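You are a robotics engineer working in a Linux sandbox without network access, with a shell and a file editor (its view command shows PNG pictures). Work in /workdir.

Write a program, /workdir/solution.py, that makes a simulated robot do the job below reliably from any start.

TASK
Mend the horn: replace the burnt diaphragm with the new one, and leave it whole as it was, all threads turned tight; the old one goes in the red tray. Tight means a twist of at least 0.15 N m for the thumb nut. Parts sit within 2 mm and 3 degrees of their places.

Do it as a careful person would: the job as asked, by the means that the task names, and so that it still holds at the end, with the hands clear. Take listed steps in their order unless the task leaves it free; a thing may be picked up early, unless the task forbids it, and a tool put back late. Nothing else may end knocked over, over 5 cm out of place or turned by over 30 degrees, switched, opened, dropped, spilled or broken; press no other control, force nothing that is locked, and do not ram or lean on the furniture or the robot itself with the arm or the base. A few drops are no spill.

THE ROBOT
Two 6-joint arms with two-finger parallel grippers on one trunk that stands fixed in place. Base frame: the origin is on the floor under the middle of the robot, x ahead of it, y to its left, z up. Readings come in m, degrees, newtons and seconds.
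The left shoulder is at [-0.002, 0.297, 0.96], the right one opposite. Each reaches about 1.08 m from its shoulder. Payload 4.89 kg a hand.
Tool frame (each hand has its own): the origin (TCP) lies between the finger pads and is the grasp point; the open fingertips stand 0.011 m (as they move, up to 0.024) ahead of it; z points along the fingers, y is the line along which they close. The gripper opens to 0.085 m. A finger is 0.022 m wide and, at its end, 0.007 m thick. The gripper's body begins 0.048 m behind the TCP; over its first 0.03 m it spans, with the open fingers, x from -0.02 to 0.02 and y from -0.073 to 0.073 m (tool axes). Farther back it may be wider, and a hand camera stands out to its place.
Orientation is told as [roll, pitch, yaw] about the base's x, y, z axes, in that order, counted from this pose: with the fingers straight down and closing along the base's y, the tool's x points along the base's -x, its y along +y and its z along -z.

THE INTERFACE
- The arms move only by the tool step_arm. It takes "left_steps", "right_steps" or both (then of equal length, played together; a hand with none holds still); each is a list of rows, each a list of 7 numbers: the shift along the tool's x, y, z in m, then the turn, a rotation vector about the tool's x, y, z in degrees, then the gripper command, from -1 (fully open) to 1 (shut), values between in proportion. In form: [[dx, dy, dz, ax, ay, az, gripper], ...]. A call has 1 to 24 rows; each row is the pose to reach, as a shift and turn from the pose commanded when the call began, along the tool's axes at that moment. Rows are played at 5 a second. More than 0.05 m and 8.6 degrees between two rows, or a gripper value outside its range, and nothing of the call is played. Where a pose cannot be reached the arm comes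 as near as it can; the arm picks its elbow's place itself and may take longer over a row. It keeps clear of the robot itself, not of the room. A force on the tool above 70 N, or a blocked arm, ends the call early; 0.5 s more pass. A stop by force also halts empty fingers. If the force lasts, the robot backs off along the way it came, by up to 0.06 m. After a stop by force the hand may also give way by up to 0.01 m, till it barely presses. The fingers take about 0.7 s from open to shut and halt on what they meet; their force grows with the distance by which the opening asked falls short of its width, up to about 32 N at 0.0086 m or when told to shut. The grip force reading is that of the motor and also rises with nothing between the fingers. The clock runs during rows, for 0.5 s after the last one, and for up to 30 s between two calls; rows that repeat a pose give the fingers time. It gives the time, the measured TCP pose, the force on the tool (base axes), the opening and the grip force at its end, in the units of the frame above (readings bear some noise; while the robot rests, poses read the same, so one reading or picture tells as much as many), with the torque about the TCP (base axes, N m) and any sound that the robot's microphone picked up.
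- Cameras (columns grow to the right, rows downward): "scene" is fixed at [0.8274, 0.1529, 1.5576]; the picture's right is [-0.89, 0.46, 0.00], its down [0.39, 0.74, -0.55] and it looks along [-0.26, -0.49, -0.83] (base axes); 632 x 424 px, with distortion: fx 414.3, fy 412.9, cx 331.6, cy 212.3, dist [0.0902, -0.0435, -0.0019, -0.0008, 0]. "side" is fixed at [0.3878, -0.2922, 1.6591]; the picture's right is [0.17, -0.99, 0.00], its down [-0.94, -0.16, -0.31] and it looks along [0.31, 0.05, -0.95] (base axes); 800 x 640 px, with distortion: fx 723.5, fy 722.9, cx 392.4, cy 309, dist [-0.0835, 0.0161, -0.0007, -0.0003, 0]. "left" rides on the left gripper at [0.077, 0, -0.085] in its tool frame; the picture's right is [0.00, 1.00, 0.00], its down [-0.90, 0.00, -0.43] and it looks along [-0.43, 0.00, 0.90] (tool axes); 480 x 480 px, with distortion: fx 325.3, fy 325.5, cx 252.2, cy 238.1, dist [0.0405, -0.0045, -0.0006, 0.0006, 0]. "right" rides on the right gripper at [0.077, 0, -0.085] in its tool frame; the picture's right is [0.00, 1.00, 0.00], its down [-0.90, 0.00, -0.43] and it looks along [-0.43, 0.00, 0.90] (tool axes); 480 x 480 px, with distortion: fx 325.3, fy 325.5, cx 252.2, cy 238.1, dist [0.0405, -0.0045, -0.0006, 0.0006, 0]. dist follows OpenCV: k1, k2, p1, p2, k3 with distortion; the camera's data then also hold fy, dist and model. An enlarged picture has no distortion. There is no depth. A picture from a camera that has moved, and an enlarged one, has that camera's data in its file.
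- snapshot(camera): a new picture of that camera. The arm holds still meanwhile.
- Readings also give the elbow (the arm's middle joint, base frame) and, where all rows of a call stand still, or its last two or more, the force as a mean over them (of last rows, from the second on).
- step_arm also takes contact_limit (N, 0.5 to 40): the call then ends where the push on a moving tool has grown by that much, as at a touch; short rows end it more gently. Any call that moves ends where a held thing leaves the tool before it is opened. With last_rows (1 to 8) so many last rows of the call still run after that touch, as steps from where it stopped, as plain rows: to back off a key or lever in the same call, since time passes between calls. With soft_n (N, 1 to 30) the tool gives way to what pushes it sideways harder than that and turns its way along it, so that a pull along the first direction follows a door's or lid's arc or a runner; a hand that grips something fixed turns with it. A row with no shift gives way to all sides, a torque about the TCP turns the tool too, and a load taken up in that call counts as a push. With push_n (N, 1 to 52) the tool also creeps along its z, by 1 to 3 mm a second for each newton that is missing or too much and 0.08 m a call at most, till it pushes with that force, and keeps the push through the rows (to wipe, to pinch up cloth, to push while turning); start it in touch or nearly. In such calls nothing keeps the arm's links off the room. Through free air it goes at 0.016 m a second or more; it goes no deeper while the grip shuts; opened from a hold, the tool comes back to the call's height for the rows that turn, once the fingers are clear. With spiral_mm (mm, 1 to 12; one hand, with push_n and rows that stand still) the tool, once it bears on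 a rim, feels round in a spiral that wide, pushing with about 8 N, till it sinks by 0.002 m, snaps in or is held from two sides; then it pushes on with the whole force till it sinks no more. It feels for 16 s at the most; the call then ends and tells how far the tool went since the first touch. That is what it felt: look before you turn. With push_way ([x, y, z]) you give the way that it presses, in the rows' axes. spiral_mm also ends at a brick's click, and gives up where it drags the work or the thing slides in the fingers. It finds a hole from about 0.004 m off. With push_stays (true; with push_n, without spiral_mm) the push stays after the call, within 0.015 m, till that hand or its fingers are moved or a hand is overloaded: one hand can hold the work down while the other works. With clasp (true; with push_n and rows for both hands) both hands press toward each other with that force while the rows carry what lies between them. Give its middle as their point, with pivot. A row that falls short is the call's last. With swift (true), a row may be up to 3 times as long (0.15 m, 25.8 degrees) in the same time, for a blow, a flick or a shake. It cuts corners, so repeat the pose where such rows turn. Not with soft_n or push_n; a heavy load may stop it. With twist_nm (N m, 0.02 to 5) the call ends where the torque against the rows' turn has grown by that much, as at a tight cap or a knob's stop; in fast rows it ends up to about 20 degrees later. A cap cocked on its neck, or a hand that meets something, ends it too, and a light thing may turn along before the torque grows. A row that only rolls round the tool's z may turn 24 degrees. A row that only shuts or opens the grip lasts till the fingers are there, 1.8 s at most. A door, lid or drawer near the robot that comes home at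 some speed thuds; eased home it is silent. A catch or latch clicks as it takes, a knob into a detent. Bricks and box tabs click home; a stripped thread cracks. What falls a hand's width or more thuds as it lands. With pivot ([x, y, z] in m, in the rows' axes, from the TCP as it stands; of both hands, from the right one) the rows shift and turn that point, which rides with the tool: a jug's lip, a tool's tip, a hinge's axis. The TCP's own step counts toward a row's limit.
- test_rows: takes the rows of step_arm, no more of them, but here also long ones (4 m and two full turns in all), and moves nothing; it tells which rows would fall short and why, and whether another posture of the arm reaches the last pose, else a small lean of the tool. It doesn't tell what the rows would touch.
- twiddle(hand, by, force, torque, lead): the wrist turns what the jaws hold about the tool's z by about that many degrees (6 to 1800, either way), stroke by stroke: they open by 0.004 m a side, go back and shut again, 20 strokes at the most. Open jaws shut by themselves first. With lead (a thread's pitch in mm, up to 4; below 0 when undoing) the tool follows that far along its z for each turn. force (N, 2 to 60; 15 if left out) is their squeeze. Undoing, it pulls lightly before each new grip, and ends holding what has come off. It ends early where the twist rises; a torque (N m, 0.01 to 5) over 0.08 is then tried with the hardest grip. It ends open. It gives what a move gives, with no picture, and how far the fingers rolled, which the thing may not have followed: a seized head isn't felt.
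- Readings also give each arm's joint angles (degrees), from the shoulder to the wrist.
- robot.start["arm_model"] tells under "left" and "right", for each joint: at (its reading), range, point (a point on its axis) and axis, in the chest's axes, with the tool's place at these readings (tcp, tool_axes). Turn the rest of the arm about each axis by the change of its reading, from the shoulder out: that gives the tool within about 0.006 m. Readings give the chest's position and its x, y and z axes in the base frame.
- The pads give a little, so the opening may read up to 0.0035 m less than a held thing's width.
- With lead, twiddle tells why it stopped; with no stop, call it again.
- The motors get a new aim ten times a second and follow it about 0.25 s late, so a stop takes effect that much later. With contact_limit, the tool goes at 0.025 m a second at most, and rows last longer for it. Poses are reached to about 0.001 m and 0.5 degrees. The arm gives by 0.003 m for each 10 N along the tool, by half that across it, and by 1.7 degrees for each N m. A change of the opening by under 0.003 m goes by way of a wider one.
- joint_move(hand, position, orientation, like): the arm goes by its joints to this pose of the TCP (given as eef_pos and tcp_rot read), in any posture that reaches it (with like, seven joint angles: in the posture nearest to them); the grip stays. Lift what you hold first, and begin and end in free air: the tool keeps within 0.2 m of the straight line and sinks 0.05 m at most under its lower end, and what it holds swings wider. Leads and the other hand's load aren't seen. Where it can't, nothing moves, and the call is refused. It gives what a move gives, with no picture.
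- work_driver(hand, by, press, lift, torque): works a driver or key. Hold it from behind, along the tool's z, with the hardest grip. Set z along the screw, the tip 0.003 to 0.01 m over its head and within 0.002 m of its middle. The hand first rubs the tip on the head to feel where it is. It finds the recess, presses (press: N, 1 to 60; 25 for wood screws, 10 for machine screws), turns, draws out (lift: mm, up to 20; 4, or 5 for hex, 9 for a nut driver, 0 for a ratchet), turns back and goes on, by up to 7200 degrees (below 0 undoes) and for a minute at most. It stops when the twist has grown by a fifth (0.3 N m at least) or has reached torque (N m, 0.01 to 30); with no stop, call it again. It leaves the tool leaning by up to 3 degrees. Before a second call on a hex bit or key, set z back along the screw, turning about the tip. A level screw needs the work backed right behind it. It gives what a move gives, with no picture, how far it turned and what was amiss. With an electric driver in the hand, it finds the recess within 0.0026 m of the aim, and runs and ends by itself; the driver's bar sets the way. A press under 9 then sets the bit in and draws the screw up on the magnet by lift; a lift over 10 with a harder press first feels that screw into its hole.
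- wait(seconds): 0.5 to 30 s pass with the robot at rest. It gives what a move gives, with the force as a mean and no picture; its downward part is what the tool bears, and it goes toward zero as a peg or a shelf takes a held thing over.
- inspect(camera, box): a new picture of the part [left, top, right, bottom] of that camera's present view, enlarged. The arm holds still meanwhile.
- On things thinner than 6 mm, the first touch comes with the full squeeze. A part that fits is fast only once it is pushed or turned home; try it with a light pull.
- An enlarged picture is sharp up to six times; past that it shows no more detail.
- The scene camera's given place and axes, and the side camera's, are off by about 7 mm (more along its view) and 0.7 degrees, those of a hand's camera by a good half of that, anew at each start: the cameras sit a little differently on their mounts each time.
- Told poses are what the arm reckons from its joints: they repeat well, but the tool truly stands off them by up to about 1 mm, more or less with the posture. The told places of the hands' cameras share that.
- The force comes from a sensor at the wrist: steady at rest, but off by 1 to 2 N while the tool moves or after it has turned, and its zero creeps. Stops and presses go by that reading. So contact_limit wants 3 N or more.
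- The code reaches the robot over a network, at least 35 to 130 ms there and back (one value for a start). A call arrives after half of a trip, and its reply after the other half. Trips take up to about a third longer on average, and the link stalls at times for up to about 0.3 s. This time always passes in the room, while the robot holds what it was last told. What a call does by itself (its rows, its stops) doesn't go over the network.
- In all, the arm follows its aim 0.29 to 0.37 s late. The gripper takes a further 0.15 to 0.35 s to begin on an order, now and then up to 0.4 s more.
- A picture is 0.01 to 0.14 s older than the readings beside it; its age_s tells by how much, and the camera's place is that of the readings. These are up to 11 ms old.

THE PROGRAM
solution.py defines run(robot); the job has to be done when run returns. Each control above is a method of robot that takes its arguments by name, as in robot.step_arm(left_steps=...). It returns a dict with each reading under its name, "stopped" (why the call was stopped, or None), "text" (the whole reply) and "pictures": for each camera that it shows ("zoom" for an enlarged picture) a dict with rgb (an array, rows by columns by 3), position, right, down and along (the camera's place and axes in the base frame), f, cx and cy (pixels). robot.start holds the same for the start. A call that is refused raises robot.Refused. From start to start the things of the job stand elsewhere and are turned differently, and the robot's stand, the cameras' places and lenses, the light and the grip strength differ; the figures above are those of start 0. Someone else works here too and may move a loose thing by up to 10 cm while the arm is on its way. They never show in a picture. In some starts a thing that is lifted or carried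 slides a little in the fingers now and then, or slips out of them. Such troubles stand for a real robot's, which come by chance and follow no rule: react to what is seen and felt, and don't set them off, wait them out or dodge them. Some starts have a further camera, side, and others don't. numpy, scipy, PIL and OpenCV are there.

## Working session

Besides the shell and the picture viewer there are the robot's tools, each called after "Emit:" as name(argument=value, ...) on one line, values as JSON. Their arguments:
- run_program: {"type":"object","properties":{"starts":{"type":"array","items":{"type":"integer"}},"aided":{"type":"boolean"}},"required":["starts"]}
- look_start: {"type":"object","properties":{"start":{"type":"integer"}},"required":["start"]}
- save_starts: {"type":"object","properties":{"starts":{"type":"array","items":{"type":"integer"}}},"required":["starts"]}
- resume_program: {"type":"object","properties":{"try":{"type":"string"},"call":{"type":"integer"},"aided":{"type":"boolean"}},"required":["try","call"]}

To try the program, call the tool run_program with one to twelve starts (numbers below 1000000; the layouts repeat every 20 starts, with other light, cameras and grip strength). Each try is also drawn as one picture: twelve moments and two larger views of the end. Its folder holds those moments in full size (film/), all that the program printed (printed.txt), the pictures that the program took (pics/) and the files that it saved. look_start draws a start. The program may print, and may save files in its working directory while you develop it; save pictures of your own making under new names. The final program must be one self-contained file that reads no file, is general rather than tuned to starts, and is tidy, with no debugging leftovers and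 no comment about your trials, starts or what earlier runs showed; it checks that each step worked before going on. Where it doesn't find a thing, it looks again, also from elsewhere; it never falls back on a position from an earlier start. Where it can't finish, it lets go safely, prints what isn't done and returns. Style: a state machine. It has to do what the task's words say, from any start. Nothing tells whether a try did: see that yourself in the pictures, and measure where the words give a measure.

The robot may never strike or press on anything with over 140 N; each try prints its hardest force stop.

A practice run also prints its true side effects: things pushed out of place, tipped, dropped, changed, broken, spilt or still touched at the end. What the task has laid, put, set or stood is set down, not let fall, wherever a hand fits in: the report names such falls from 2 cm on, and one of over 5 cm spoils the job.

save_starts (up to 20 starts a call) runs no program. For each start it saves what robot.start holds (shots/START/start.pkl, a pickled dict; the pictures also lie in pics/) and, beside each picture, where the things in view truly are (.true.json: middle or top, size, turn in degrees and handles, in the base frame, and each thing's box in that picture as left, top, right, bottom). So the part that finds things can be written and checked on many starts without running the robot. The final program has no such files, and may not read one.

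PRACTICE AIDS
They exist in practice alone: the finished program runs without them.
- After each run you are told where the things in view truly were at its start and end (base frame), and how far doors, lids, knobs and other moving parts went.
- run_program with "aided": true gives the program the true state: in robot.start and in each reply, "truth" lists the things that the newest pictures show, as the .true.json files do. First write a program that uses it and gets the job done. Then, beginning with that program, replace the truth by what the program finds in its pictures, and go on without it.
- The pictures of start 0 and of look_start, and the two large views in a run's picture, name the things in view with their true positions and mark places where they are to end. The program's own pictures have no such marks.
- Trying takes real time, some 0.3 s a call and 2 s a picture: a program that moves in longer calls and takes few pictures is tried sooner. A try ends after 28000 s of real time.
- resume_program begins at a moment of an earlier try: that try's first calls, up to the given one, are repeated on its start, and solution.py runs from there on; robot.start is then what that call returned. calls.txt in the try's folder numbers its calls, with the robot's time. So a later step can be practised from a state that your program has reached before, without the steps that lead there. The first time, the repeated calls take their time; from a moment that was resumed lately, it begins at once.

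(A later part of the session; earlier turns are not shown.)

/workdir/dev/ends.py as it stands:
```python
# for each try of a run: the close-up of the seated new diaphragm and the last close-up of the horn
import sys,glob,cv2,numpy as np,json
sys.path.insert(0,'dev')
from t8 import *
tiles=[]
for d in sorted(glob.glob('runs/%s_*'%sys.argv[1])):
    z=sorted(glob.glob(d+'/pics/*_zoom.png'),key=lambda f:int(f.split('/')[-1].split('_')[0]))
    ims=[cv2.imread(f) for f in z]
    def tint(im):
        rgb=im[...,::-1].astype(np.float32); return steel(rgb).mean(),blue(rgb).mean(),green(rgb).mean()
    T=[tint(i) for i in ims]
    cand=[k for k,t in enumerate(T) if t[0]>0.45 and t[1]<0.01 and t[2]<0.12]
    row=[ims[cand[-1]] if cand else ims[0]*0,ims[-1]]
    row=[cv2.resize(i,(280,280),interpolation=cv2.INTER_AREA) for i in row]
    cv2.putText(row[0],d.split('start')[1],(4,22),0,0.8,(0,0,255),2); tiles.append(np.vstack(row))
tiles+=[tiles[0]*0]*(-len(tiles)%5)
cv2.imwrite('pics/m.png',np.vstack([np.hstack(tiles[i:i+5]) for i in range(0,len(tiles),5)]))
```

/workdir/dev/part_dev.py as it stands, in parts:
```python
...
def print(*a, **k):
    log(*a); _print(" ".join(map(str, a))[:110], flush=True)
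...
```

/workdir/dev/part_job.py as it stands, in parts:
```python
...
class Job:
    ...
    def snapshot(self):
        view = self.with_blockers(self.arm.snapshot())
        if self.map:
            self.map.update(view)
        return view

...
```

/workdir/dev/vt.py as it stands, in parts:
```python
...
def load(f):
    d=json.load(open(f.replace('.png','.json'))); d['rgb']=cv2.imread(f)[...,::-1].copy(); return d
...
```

```bash
cd /workdir && python3 dev/ends.py 033 && ls runs/033_start116/pics | grep png | tail -14 && tail -60 runs/033_start116/calls.txt | cut -c1-220
```

```text
285_zoom.png
287_zoom.png
289_zoom.png
290_right.png
300_right.png
309_zoom.png
313_zoom.png
322_zoom.png
323_zoom.png
332_zoom.png
390_zoom.png
393_right.png
394_zoom.png
396_zoom.png
292 618.1 s step_arm
293 621.7 s step_arm
294 627.0 s step_arm
295 630.6 s step_arm
296 636.2 s step_arm
297 639.8 s step_arm
298 644.9 s step_arm
299 648.5 s step_arm
300 654.1 s step_arm
301 657.7 s step_arm
302 659.5 s step_arm
303 660.4 s step_arm
304 661.8 s step_arm
305 663.2 s step_arm
306 664.6 s step_arm
307 665.9 s step_arm
308 667.3 s step_arm
309 668.7 s step_arm
310 670.5 s step_arm
311 671.4 s step_arm
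312 672.4 s step_arm
313 673.4 s step_arm
314 674.4 s step_arm
315 675.3 s step_arm
316 676.3 s step_arm
317 677.3 s step_arm
318 678.3 s step_arm
319 679.2 s step_arm
320 680.2 s step_arm
321 681.2 s step_arm
322 682.2 s step_arm
323 683.2 s step_arm
324 684.2 s step_arm
325 685.1 s step_arm
326 686.1 s step_arm
327 687.1 s step_arm
328 688.1 s step_arm
329 689.0 s step_arm
330 690.0 s step_arm
331 691.8 s step_arm
332 692.8 s step_arm
333 694.1 s step_arm
334 695.5 s step_arm
335 696.9 s step_arm
336 698.3 s step_arm
337 699.8 s step_arm
338 701.1 s step_arm
339 702.9 s step_arm
340 703.9 s step_arm
341 704.9 s step_arm
342 706.6 s step_arm
343 708.4 s step_arm
344 708.5 s inspect
345 709.9 s step_arm
346 714.9 s step_arm
347 715.0 s snapshot
348 715.2 s inspect
349 718.1 s step_arm
350 718.3 s inspect
351 720.2 s step_arm
```

View /workdir/pics/m.png

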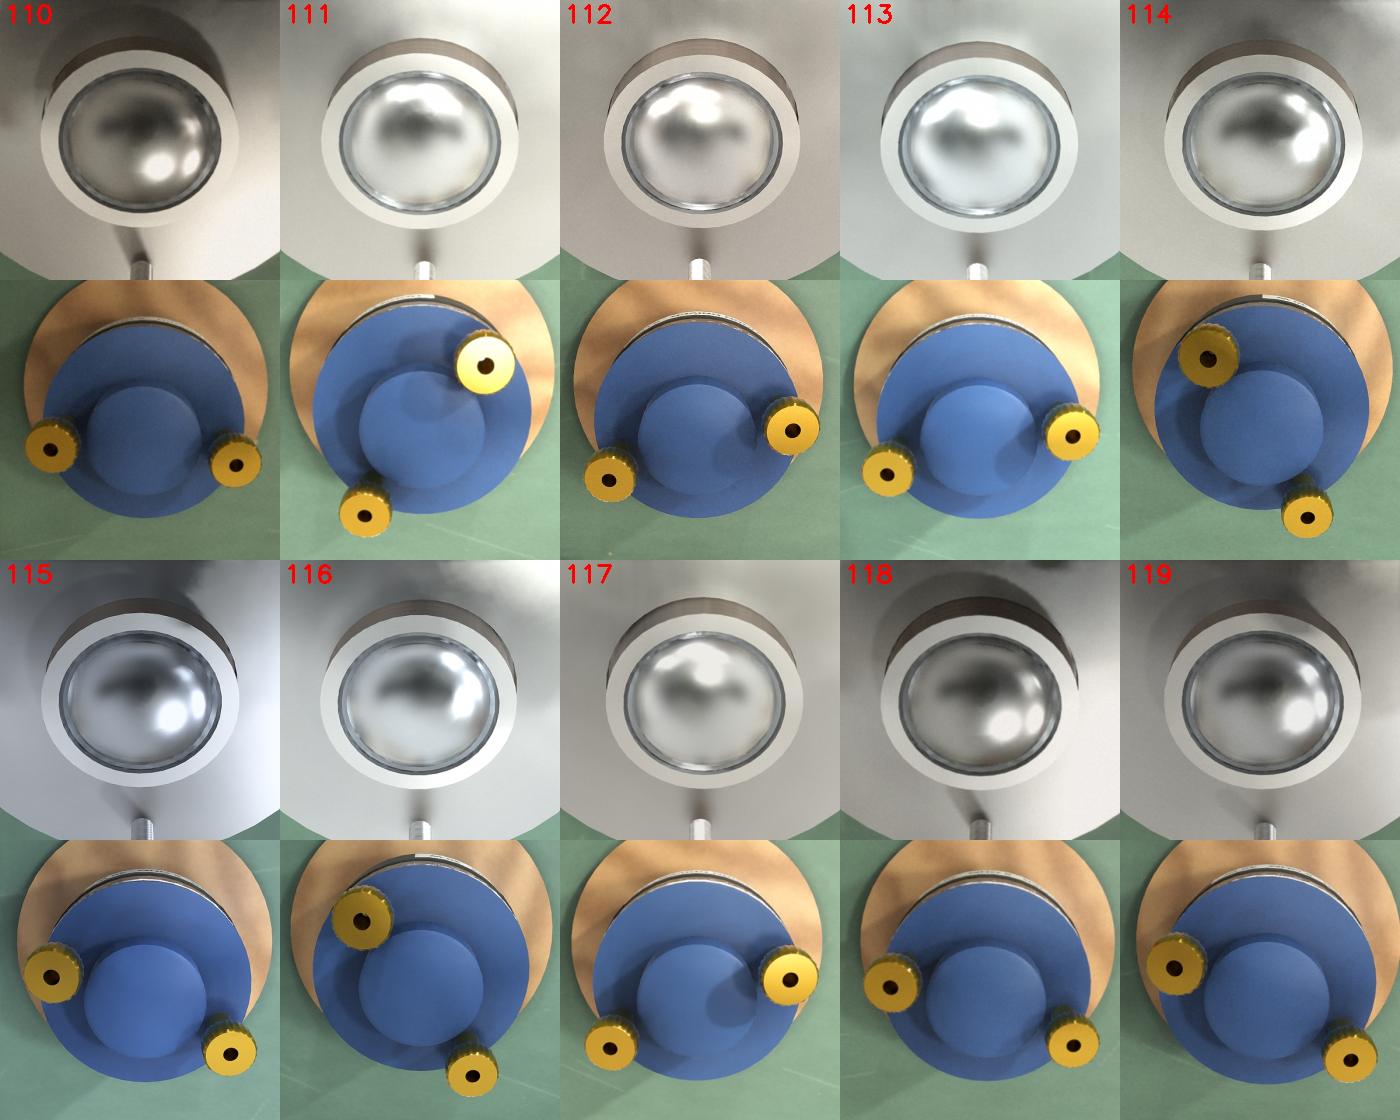

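View /workdir/runs/033_start116/film.png

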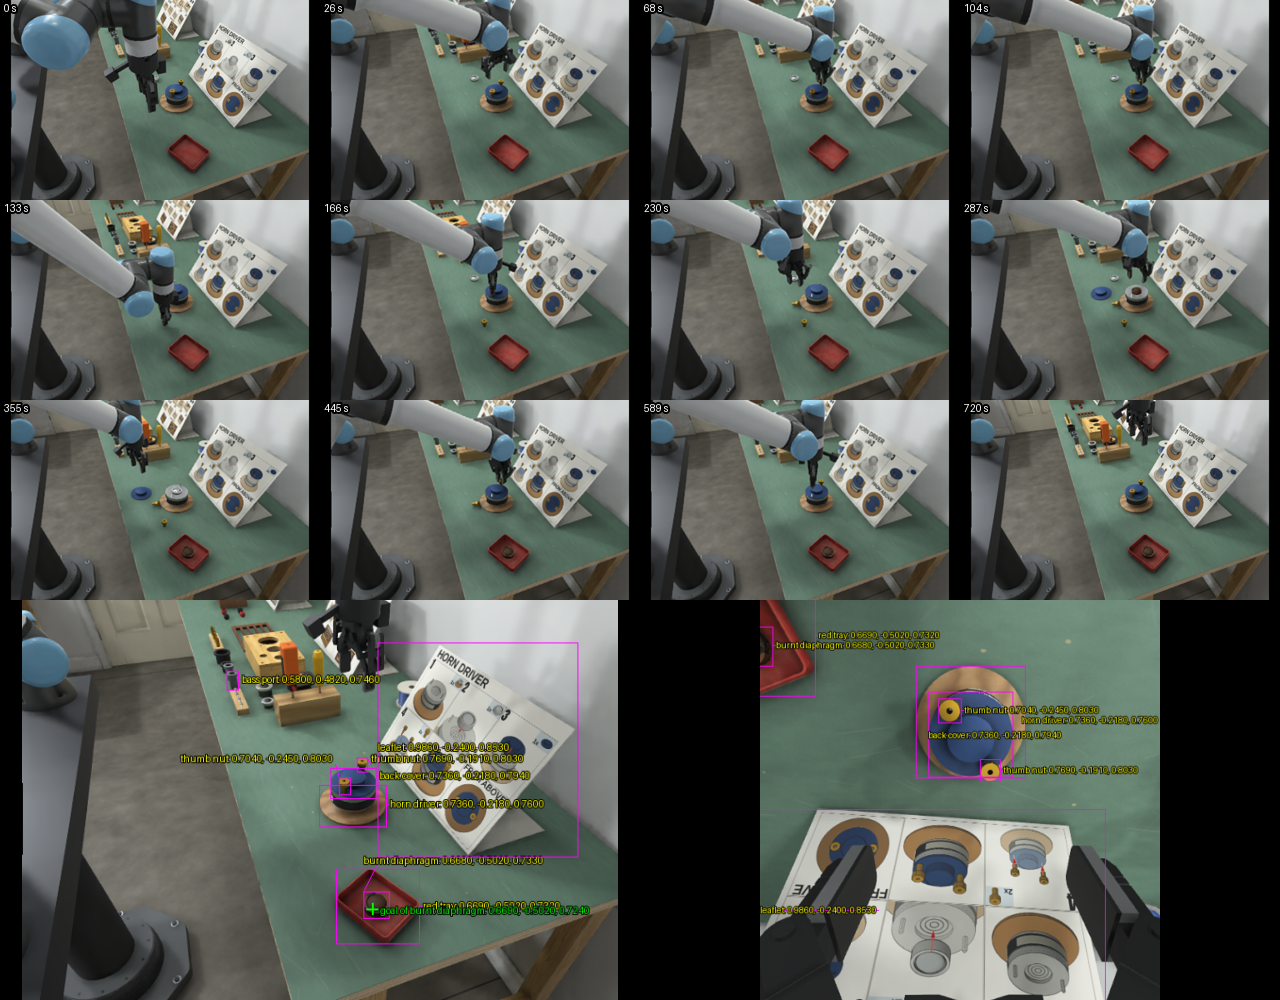

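```bash
cd /workdir && cp solution.py dev/solution_run033.py && md5sum solution.py && tail -16 runs/033_start115/calls.txt && cat > solution.py <<'E'
import numpy as np

def run(robot):
    def step(deg, grip, rows=3):
        r = robot.step_arm(right_steps=[[0, 0, 0, 0, 0, deg, grip]] * rows)
        return r
    def nuts():
        r = robot.snapshot(camera="right")
        return [(t.get("middle"), t.get("turn")) for t in r.get("truth", []) if "nut" in str(t.get("name"))] or r.get("truth")
    r = robot.start
    print("width", r["right_grip_width"], "torque", r["right_ft_torque"], "pos", r["right_eef_pos"])
    open_cmd = 1 - 2 * 0.034 / 0.085
    r = step(0, open_cmd, 6)
    zero = r["right_ft_torque"][2]
    print("open: width", r["right_grip_width"], "zero", zero, nuts())
    r = step(0, 1, 8)
    print("shut: width", r["right_grip_width"], round(r["right_ft_torque"][2] - zero, 3))
    out = []
    for k in range(4):
        r = step(1.0, 1)
        out.append(round(r["right_ft_torque"][2] - zero, 3))
    print("tightening, 1 degree steps:", out, nuts())
    out = []
    for k in range(24):
        r = step(-3.0, 1)
        out.append(round(r["right_ft_torque"][2] - zero, 3))
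    print("undoing, 3 degree steps:", out, nuts())
E
```

```text
a34f9e8c032714070a50e6e9c22fd5bf  solution.py
315 630.9 s step_arm
316 631.9 s step_arm
317 632.8 s step_arm
318 633.7 s step_arm
319 634.7 s step_arm
320 635.6 s step_arm
321 637.3 s step_arm
322 639.0 s step_arm
323 639.1 s inspect
324 640.4 s step_arm
325 644.1 s step_arm
326 644.2 s snapshot
327 644.3 s inspect
328 646.9 s step_arm
329 647.0 s inspect
330 648.8 s step_arm
```

Emit:
resume_program(try="033_start116", call=342, aided=true)

```text
start 116: the program ran to its end; ended at 750 s after 33 calls; force stops 0; side effects: hd nut1 is still touched; picture: runs/034_start116/film.png
truly, at the start (base frame, m): horn driver middle [0.737, -0.218, 0.76], turned -140.0 degrees; new diaphragm middle [0.693, -0.008, 0.729], turned -55.0 degrees; back cover middle [0.737, -0.218, 0.794], turned -140.0 degrees; thumb nut middle [0.769, -0.191, 0.803], turned -140.0 degrees; thumb nut middle [0.704, -0.245, 0.803], turned -140.0 degrees; tray top [0.669, -0.502, 0.724], turned -64.0 degrees; electric cross screwdriver middle [0.717, 0.214, 0.879], turned 0.0 degrees; red tray middle [0.669, -0.502, 0.732], turned -64.0 degrees; way bar (green end pushed in: it drives in; red: o middle [0.717, 0.209, 0.828], slid to 0.005 (shut -0.005, open 0.005); cross screwdriver middle [0.801, 0.215, 0.821], turned 0.0 degrees; electric cross screwdriver shaft middle [0.717, 0.214, 0.775], turned to 0.0 degrees (shut 0.0, open 360.0); woofer screw middle [0.575, 0.309, 0.742], turned -90.0 degrees; tool block middle [0.76, 0.215, 0.755], turned 0.0 degrees; woofer screw middle [0.575, 0.343, 0.742], turned -90.0 degrees; dome tweeter middle [0.658, 0.312, 0.734], turned -90.0 degrees; screw block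 middle [0.575, 0.36, 0.73], turned -90.0 degrees
truly, at the end (base frame, m): horn driver middle [0.736, -0.203, 0.76], turned -148.0 degrees; new diaphragm middle [0.736, -0.203, 0.787], turned -53.0 degrees; back cover middle [0.736, -0.203, 0.794], turned -148.0 degrees; thumb nut middle [0.772, -0.181, 0.803], turned -156.0 degrees; thumb nut middle [0.701, -0.225, 0.803], turned 137.0 degrees; burnt diaphragm middle [0.668, -0.502, 0.733], turned 160.0 degrees; tray top [0.669, -0.502, 0.724], turned -64.0 degrees; leaflet middle [0.986, -0.24, 0.853], turned -88.0 degrees; red tray middle [0.669, -0.502, 0.732], turned -64.0 degrees; way bar (green end pushed in: it drives in; red: o middle [0.717, 0.209, 0.828], slid to 0.005 (shut -0.005, open 0.005); electric cross screwdriver middle [0.717, 0.214, 0.879], turned 0.0 degrees; electric cross screwdriver shaft middle [0.717, 0.214, 0.775], turned to 0.0 degrees (shut 0.0, open 360.0); woofer screw middle [0.575, 0.377, 0.742], turned -90.0 degrees; woofer screw middle [0.575, 0.343, 0.742], turned -90.0 degrees; tool block middle [0.76, 0.215, 0.755], turned 0.0 degrees
truly, parts that move: way bar (green end pushed in: it drives in; red: o slides from -5 (shut) to 5 (open) mm: 5 at the start, 5 to 5 on the way, 5 at the end; electric cross screwdriver shaft turns from 0 (shut) to 360 (open) degrees: 0 at the start, 0 to 0 on the way, 0 at the end
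width 0.0374 torque [-0.02, -0.11, 0.01] pos [0.7037, -0.245, 0.8297]
open: width 0.0346 zero 0.01 [(None, None), (None, None)]
shut: width 0.0238 0.05
tightening, 1 degree steps: [0.22, 0.22, 0.23, 0.19] [(None, None), (None, None)]
undoing, 3 degree steps: [-0.04, -0.07, -0.18, -0.19, -0.22, -0.09, -0.13, -0.12, -0.07, -0.05, -0.03, -0.02, -0.04, -0.04, -0.04, -0.02, -0.02, -0.02, -0.01, -0.01, -0.02, 0.0, -0.01, -0.01] [(None, None), (None, None)]
```

```bash
cd /workdir && cp solution.py dev/probe_twist.py && cp dev/solution_run033.py solution.py && md5sum solution.py && cmp solution.py runs/033_start116/solution.py && echo "same as run 033" && ls runs/034_start116 runs/034_start116/pics runs/034_start116/film | head -60 && tail -36 runs/034_start116/calls.txt
```

```text
a34f9e8c032714070a50e6e9c22fd5bf  solution.py
same as run 033
runs/034_start116:
calls.txt
film
film.png
pics
printed.txt
solution.py

runs/034_start116/film:
00_0s.png
01_26s.png
02_59s.png
03_113s.png
04_140s.png
05_175s.png
06_230s.png
07_287s.png
08_355s.png
09_498s.png
10_622s.png
11_750s.png

runs/034_start116/pics:
391_right.json
391_right.png
397_right.json
397_right.png
423_right.json
423_right.png
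340 703.9 s step_arm
341 704.9 s step_arm
342 706.6 s step_arm
343 708.6 s step_arm
344 708.8 s snapshot
345 711.7 s step_arm
346 713.2 s step_arm
347 714.5 s step_arm
348 715.9 s step_arm
349 717.3 s step_arm
350 717.4 s snapshot
351 718.8 s step_arm
352 720.2 s step_arm
353 721.6 s step_arm
354 723.0 s step_arm
355 724.3 s step_arm
356 725.7 s step_arm
357 727.1 s step_arm
358 728.5 s step_arm
359 729.8 s step_arm
360 731.2 s step_arm
361 732.6 s step_arm
362 734.0 s step_arm
363 735.4 s step_arm
364 736.8 s step_arm
365 738.1 s step_arm
366 739.5 s step_arm
367 740.5 s step_arm
368 741.9 s step_arm
369 743.2 s step_arm
370 744.6 s step_arm
371 746.0 s step_arm
372 747.4 s step_arm
373 748.8 s step_arm
374 750.2 s step_arm
375 750.3 s snapshot
```

View /workdir/runs/034_start116/film.png

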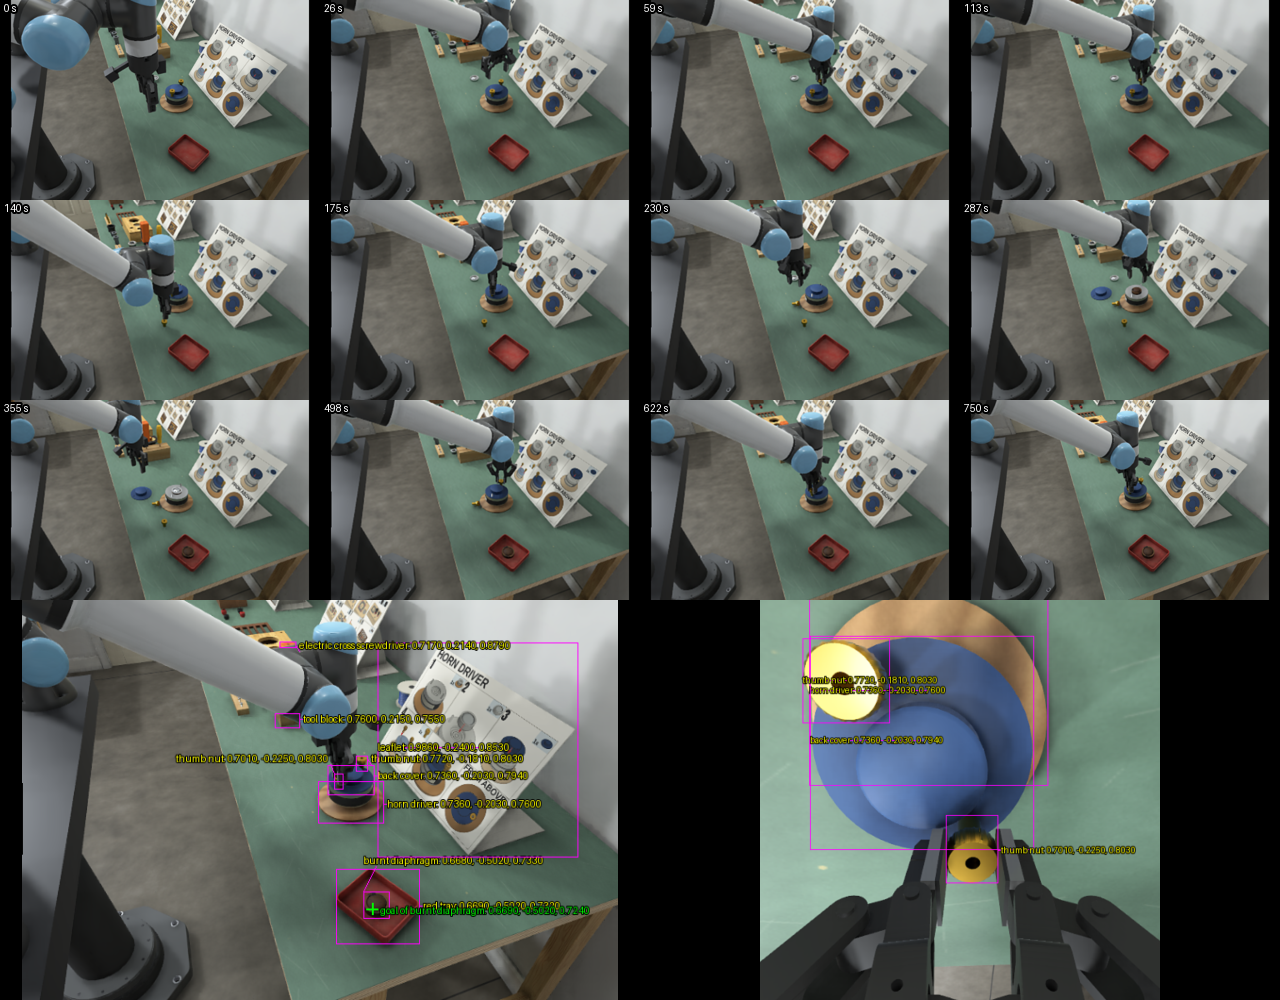

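```bash
cd /workdir && grep -n "ROLL_RANGE =" -B3 -A3 solution.py; grep -n "def roll_at" -A14 solution.py; grep -n "def easy_yaw" -A10 solution.py; python3 - <<'E'
import json,numpy as np
for n in (391,397,423):
    j=json.load(open(f'runs/034_start116/pics/{n}_right.json'))
    p=np.array(j['position']);r=np.array(j['right']);d=np.array(j['down']);a=np.array(j['along'])
    C=np.array([[0,1,0],[-.9,0,-.43],[-.43,0,.9]]); C/=np.linalg.norm(C,axis=1)[:,None]
    R=np.array([r,d,a]).T@C
    tcp=p-R@np.array([0.077,0,-0.085])
    print(n,'tcp',tcp.round(4),'yaw',np.degrees(np.arctan2(-R[1,0],-R[0,0])).round(1),'tilt',np.degrees(np.arccos(-R[2,2]/np.linalg.norm(R[:,2]))).round(1))
E
```

```text
664-
665-    FULL_OPENING = 0.085
666-    MAX_ROWS = 24
667:    ROLL_RANGE = 158.0
668-    LINKS, SIDE_STEP, WRIST, HAND, JOINT_RADIUS = 0.805, 0.127, 0.1, 0.242, 0.075
669-
670-    def __init__(self, robot, side):
824:    def roll_at(self, pose):
825-        """The hand's yaw counted from the middle of the wrist's range."""
826-        return wrap(Pose(pose.p, pose.R @ FINGERS_DOWN).yaw - self.easy_yaw(pose.p))
827-
828-    @property
829-    def roll(self):
830-        return self.roll_at(self.aim)
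831-
832-    def view(self, picture):
833-        return View(picture, self.mount, self.pose, self.opening)
834-
835-    def snapshot(self):
836-        return self.view(self.robot.snapshot(camera=self.side)["pictures"][self.side])
837-
838-    def close_up(self, points, margin):
695:    def easy_yaw(self, point):
696-        """The hand's yaw over this point with the wrist in the middle of its range."""
697-        return bearing(point - self.base) + self.outboard * np.degrees(np.arcsin(min(1.0, self.SIDE_STEP / self.distance(point))))
698-
699-    def wrist(self, pose):
700-        """The middles of the wrist's three joints, from the hand back to the forearm."""
701-        last = pose.p - self.HAND * pose.R[:, 2]
702-        left = heading(self.easy_yaw(last) + 90)
703-        ahead = np.cross(pose.R[:, 2], left)
704-        middle = last - self.WRIST * ahead / np.linalg.norm(ahead)
705-        return np.array([last, middle, middle + self.outboard * self.SIDE_STEP * left])
391 tcp [ 0.7035 -0.2445  0.8286] yaw 136.3 tilt 0.3
397 tcp [ 0.7038 -0.2447  0.8288] yaw 132.7 tilt 0.3
423 tcp [ 0.7009 -0.2243  0.8285] yaw -177.8 tilt 3.2
```

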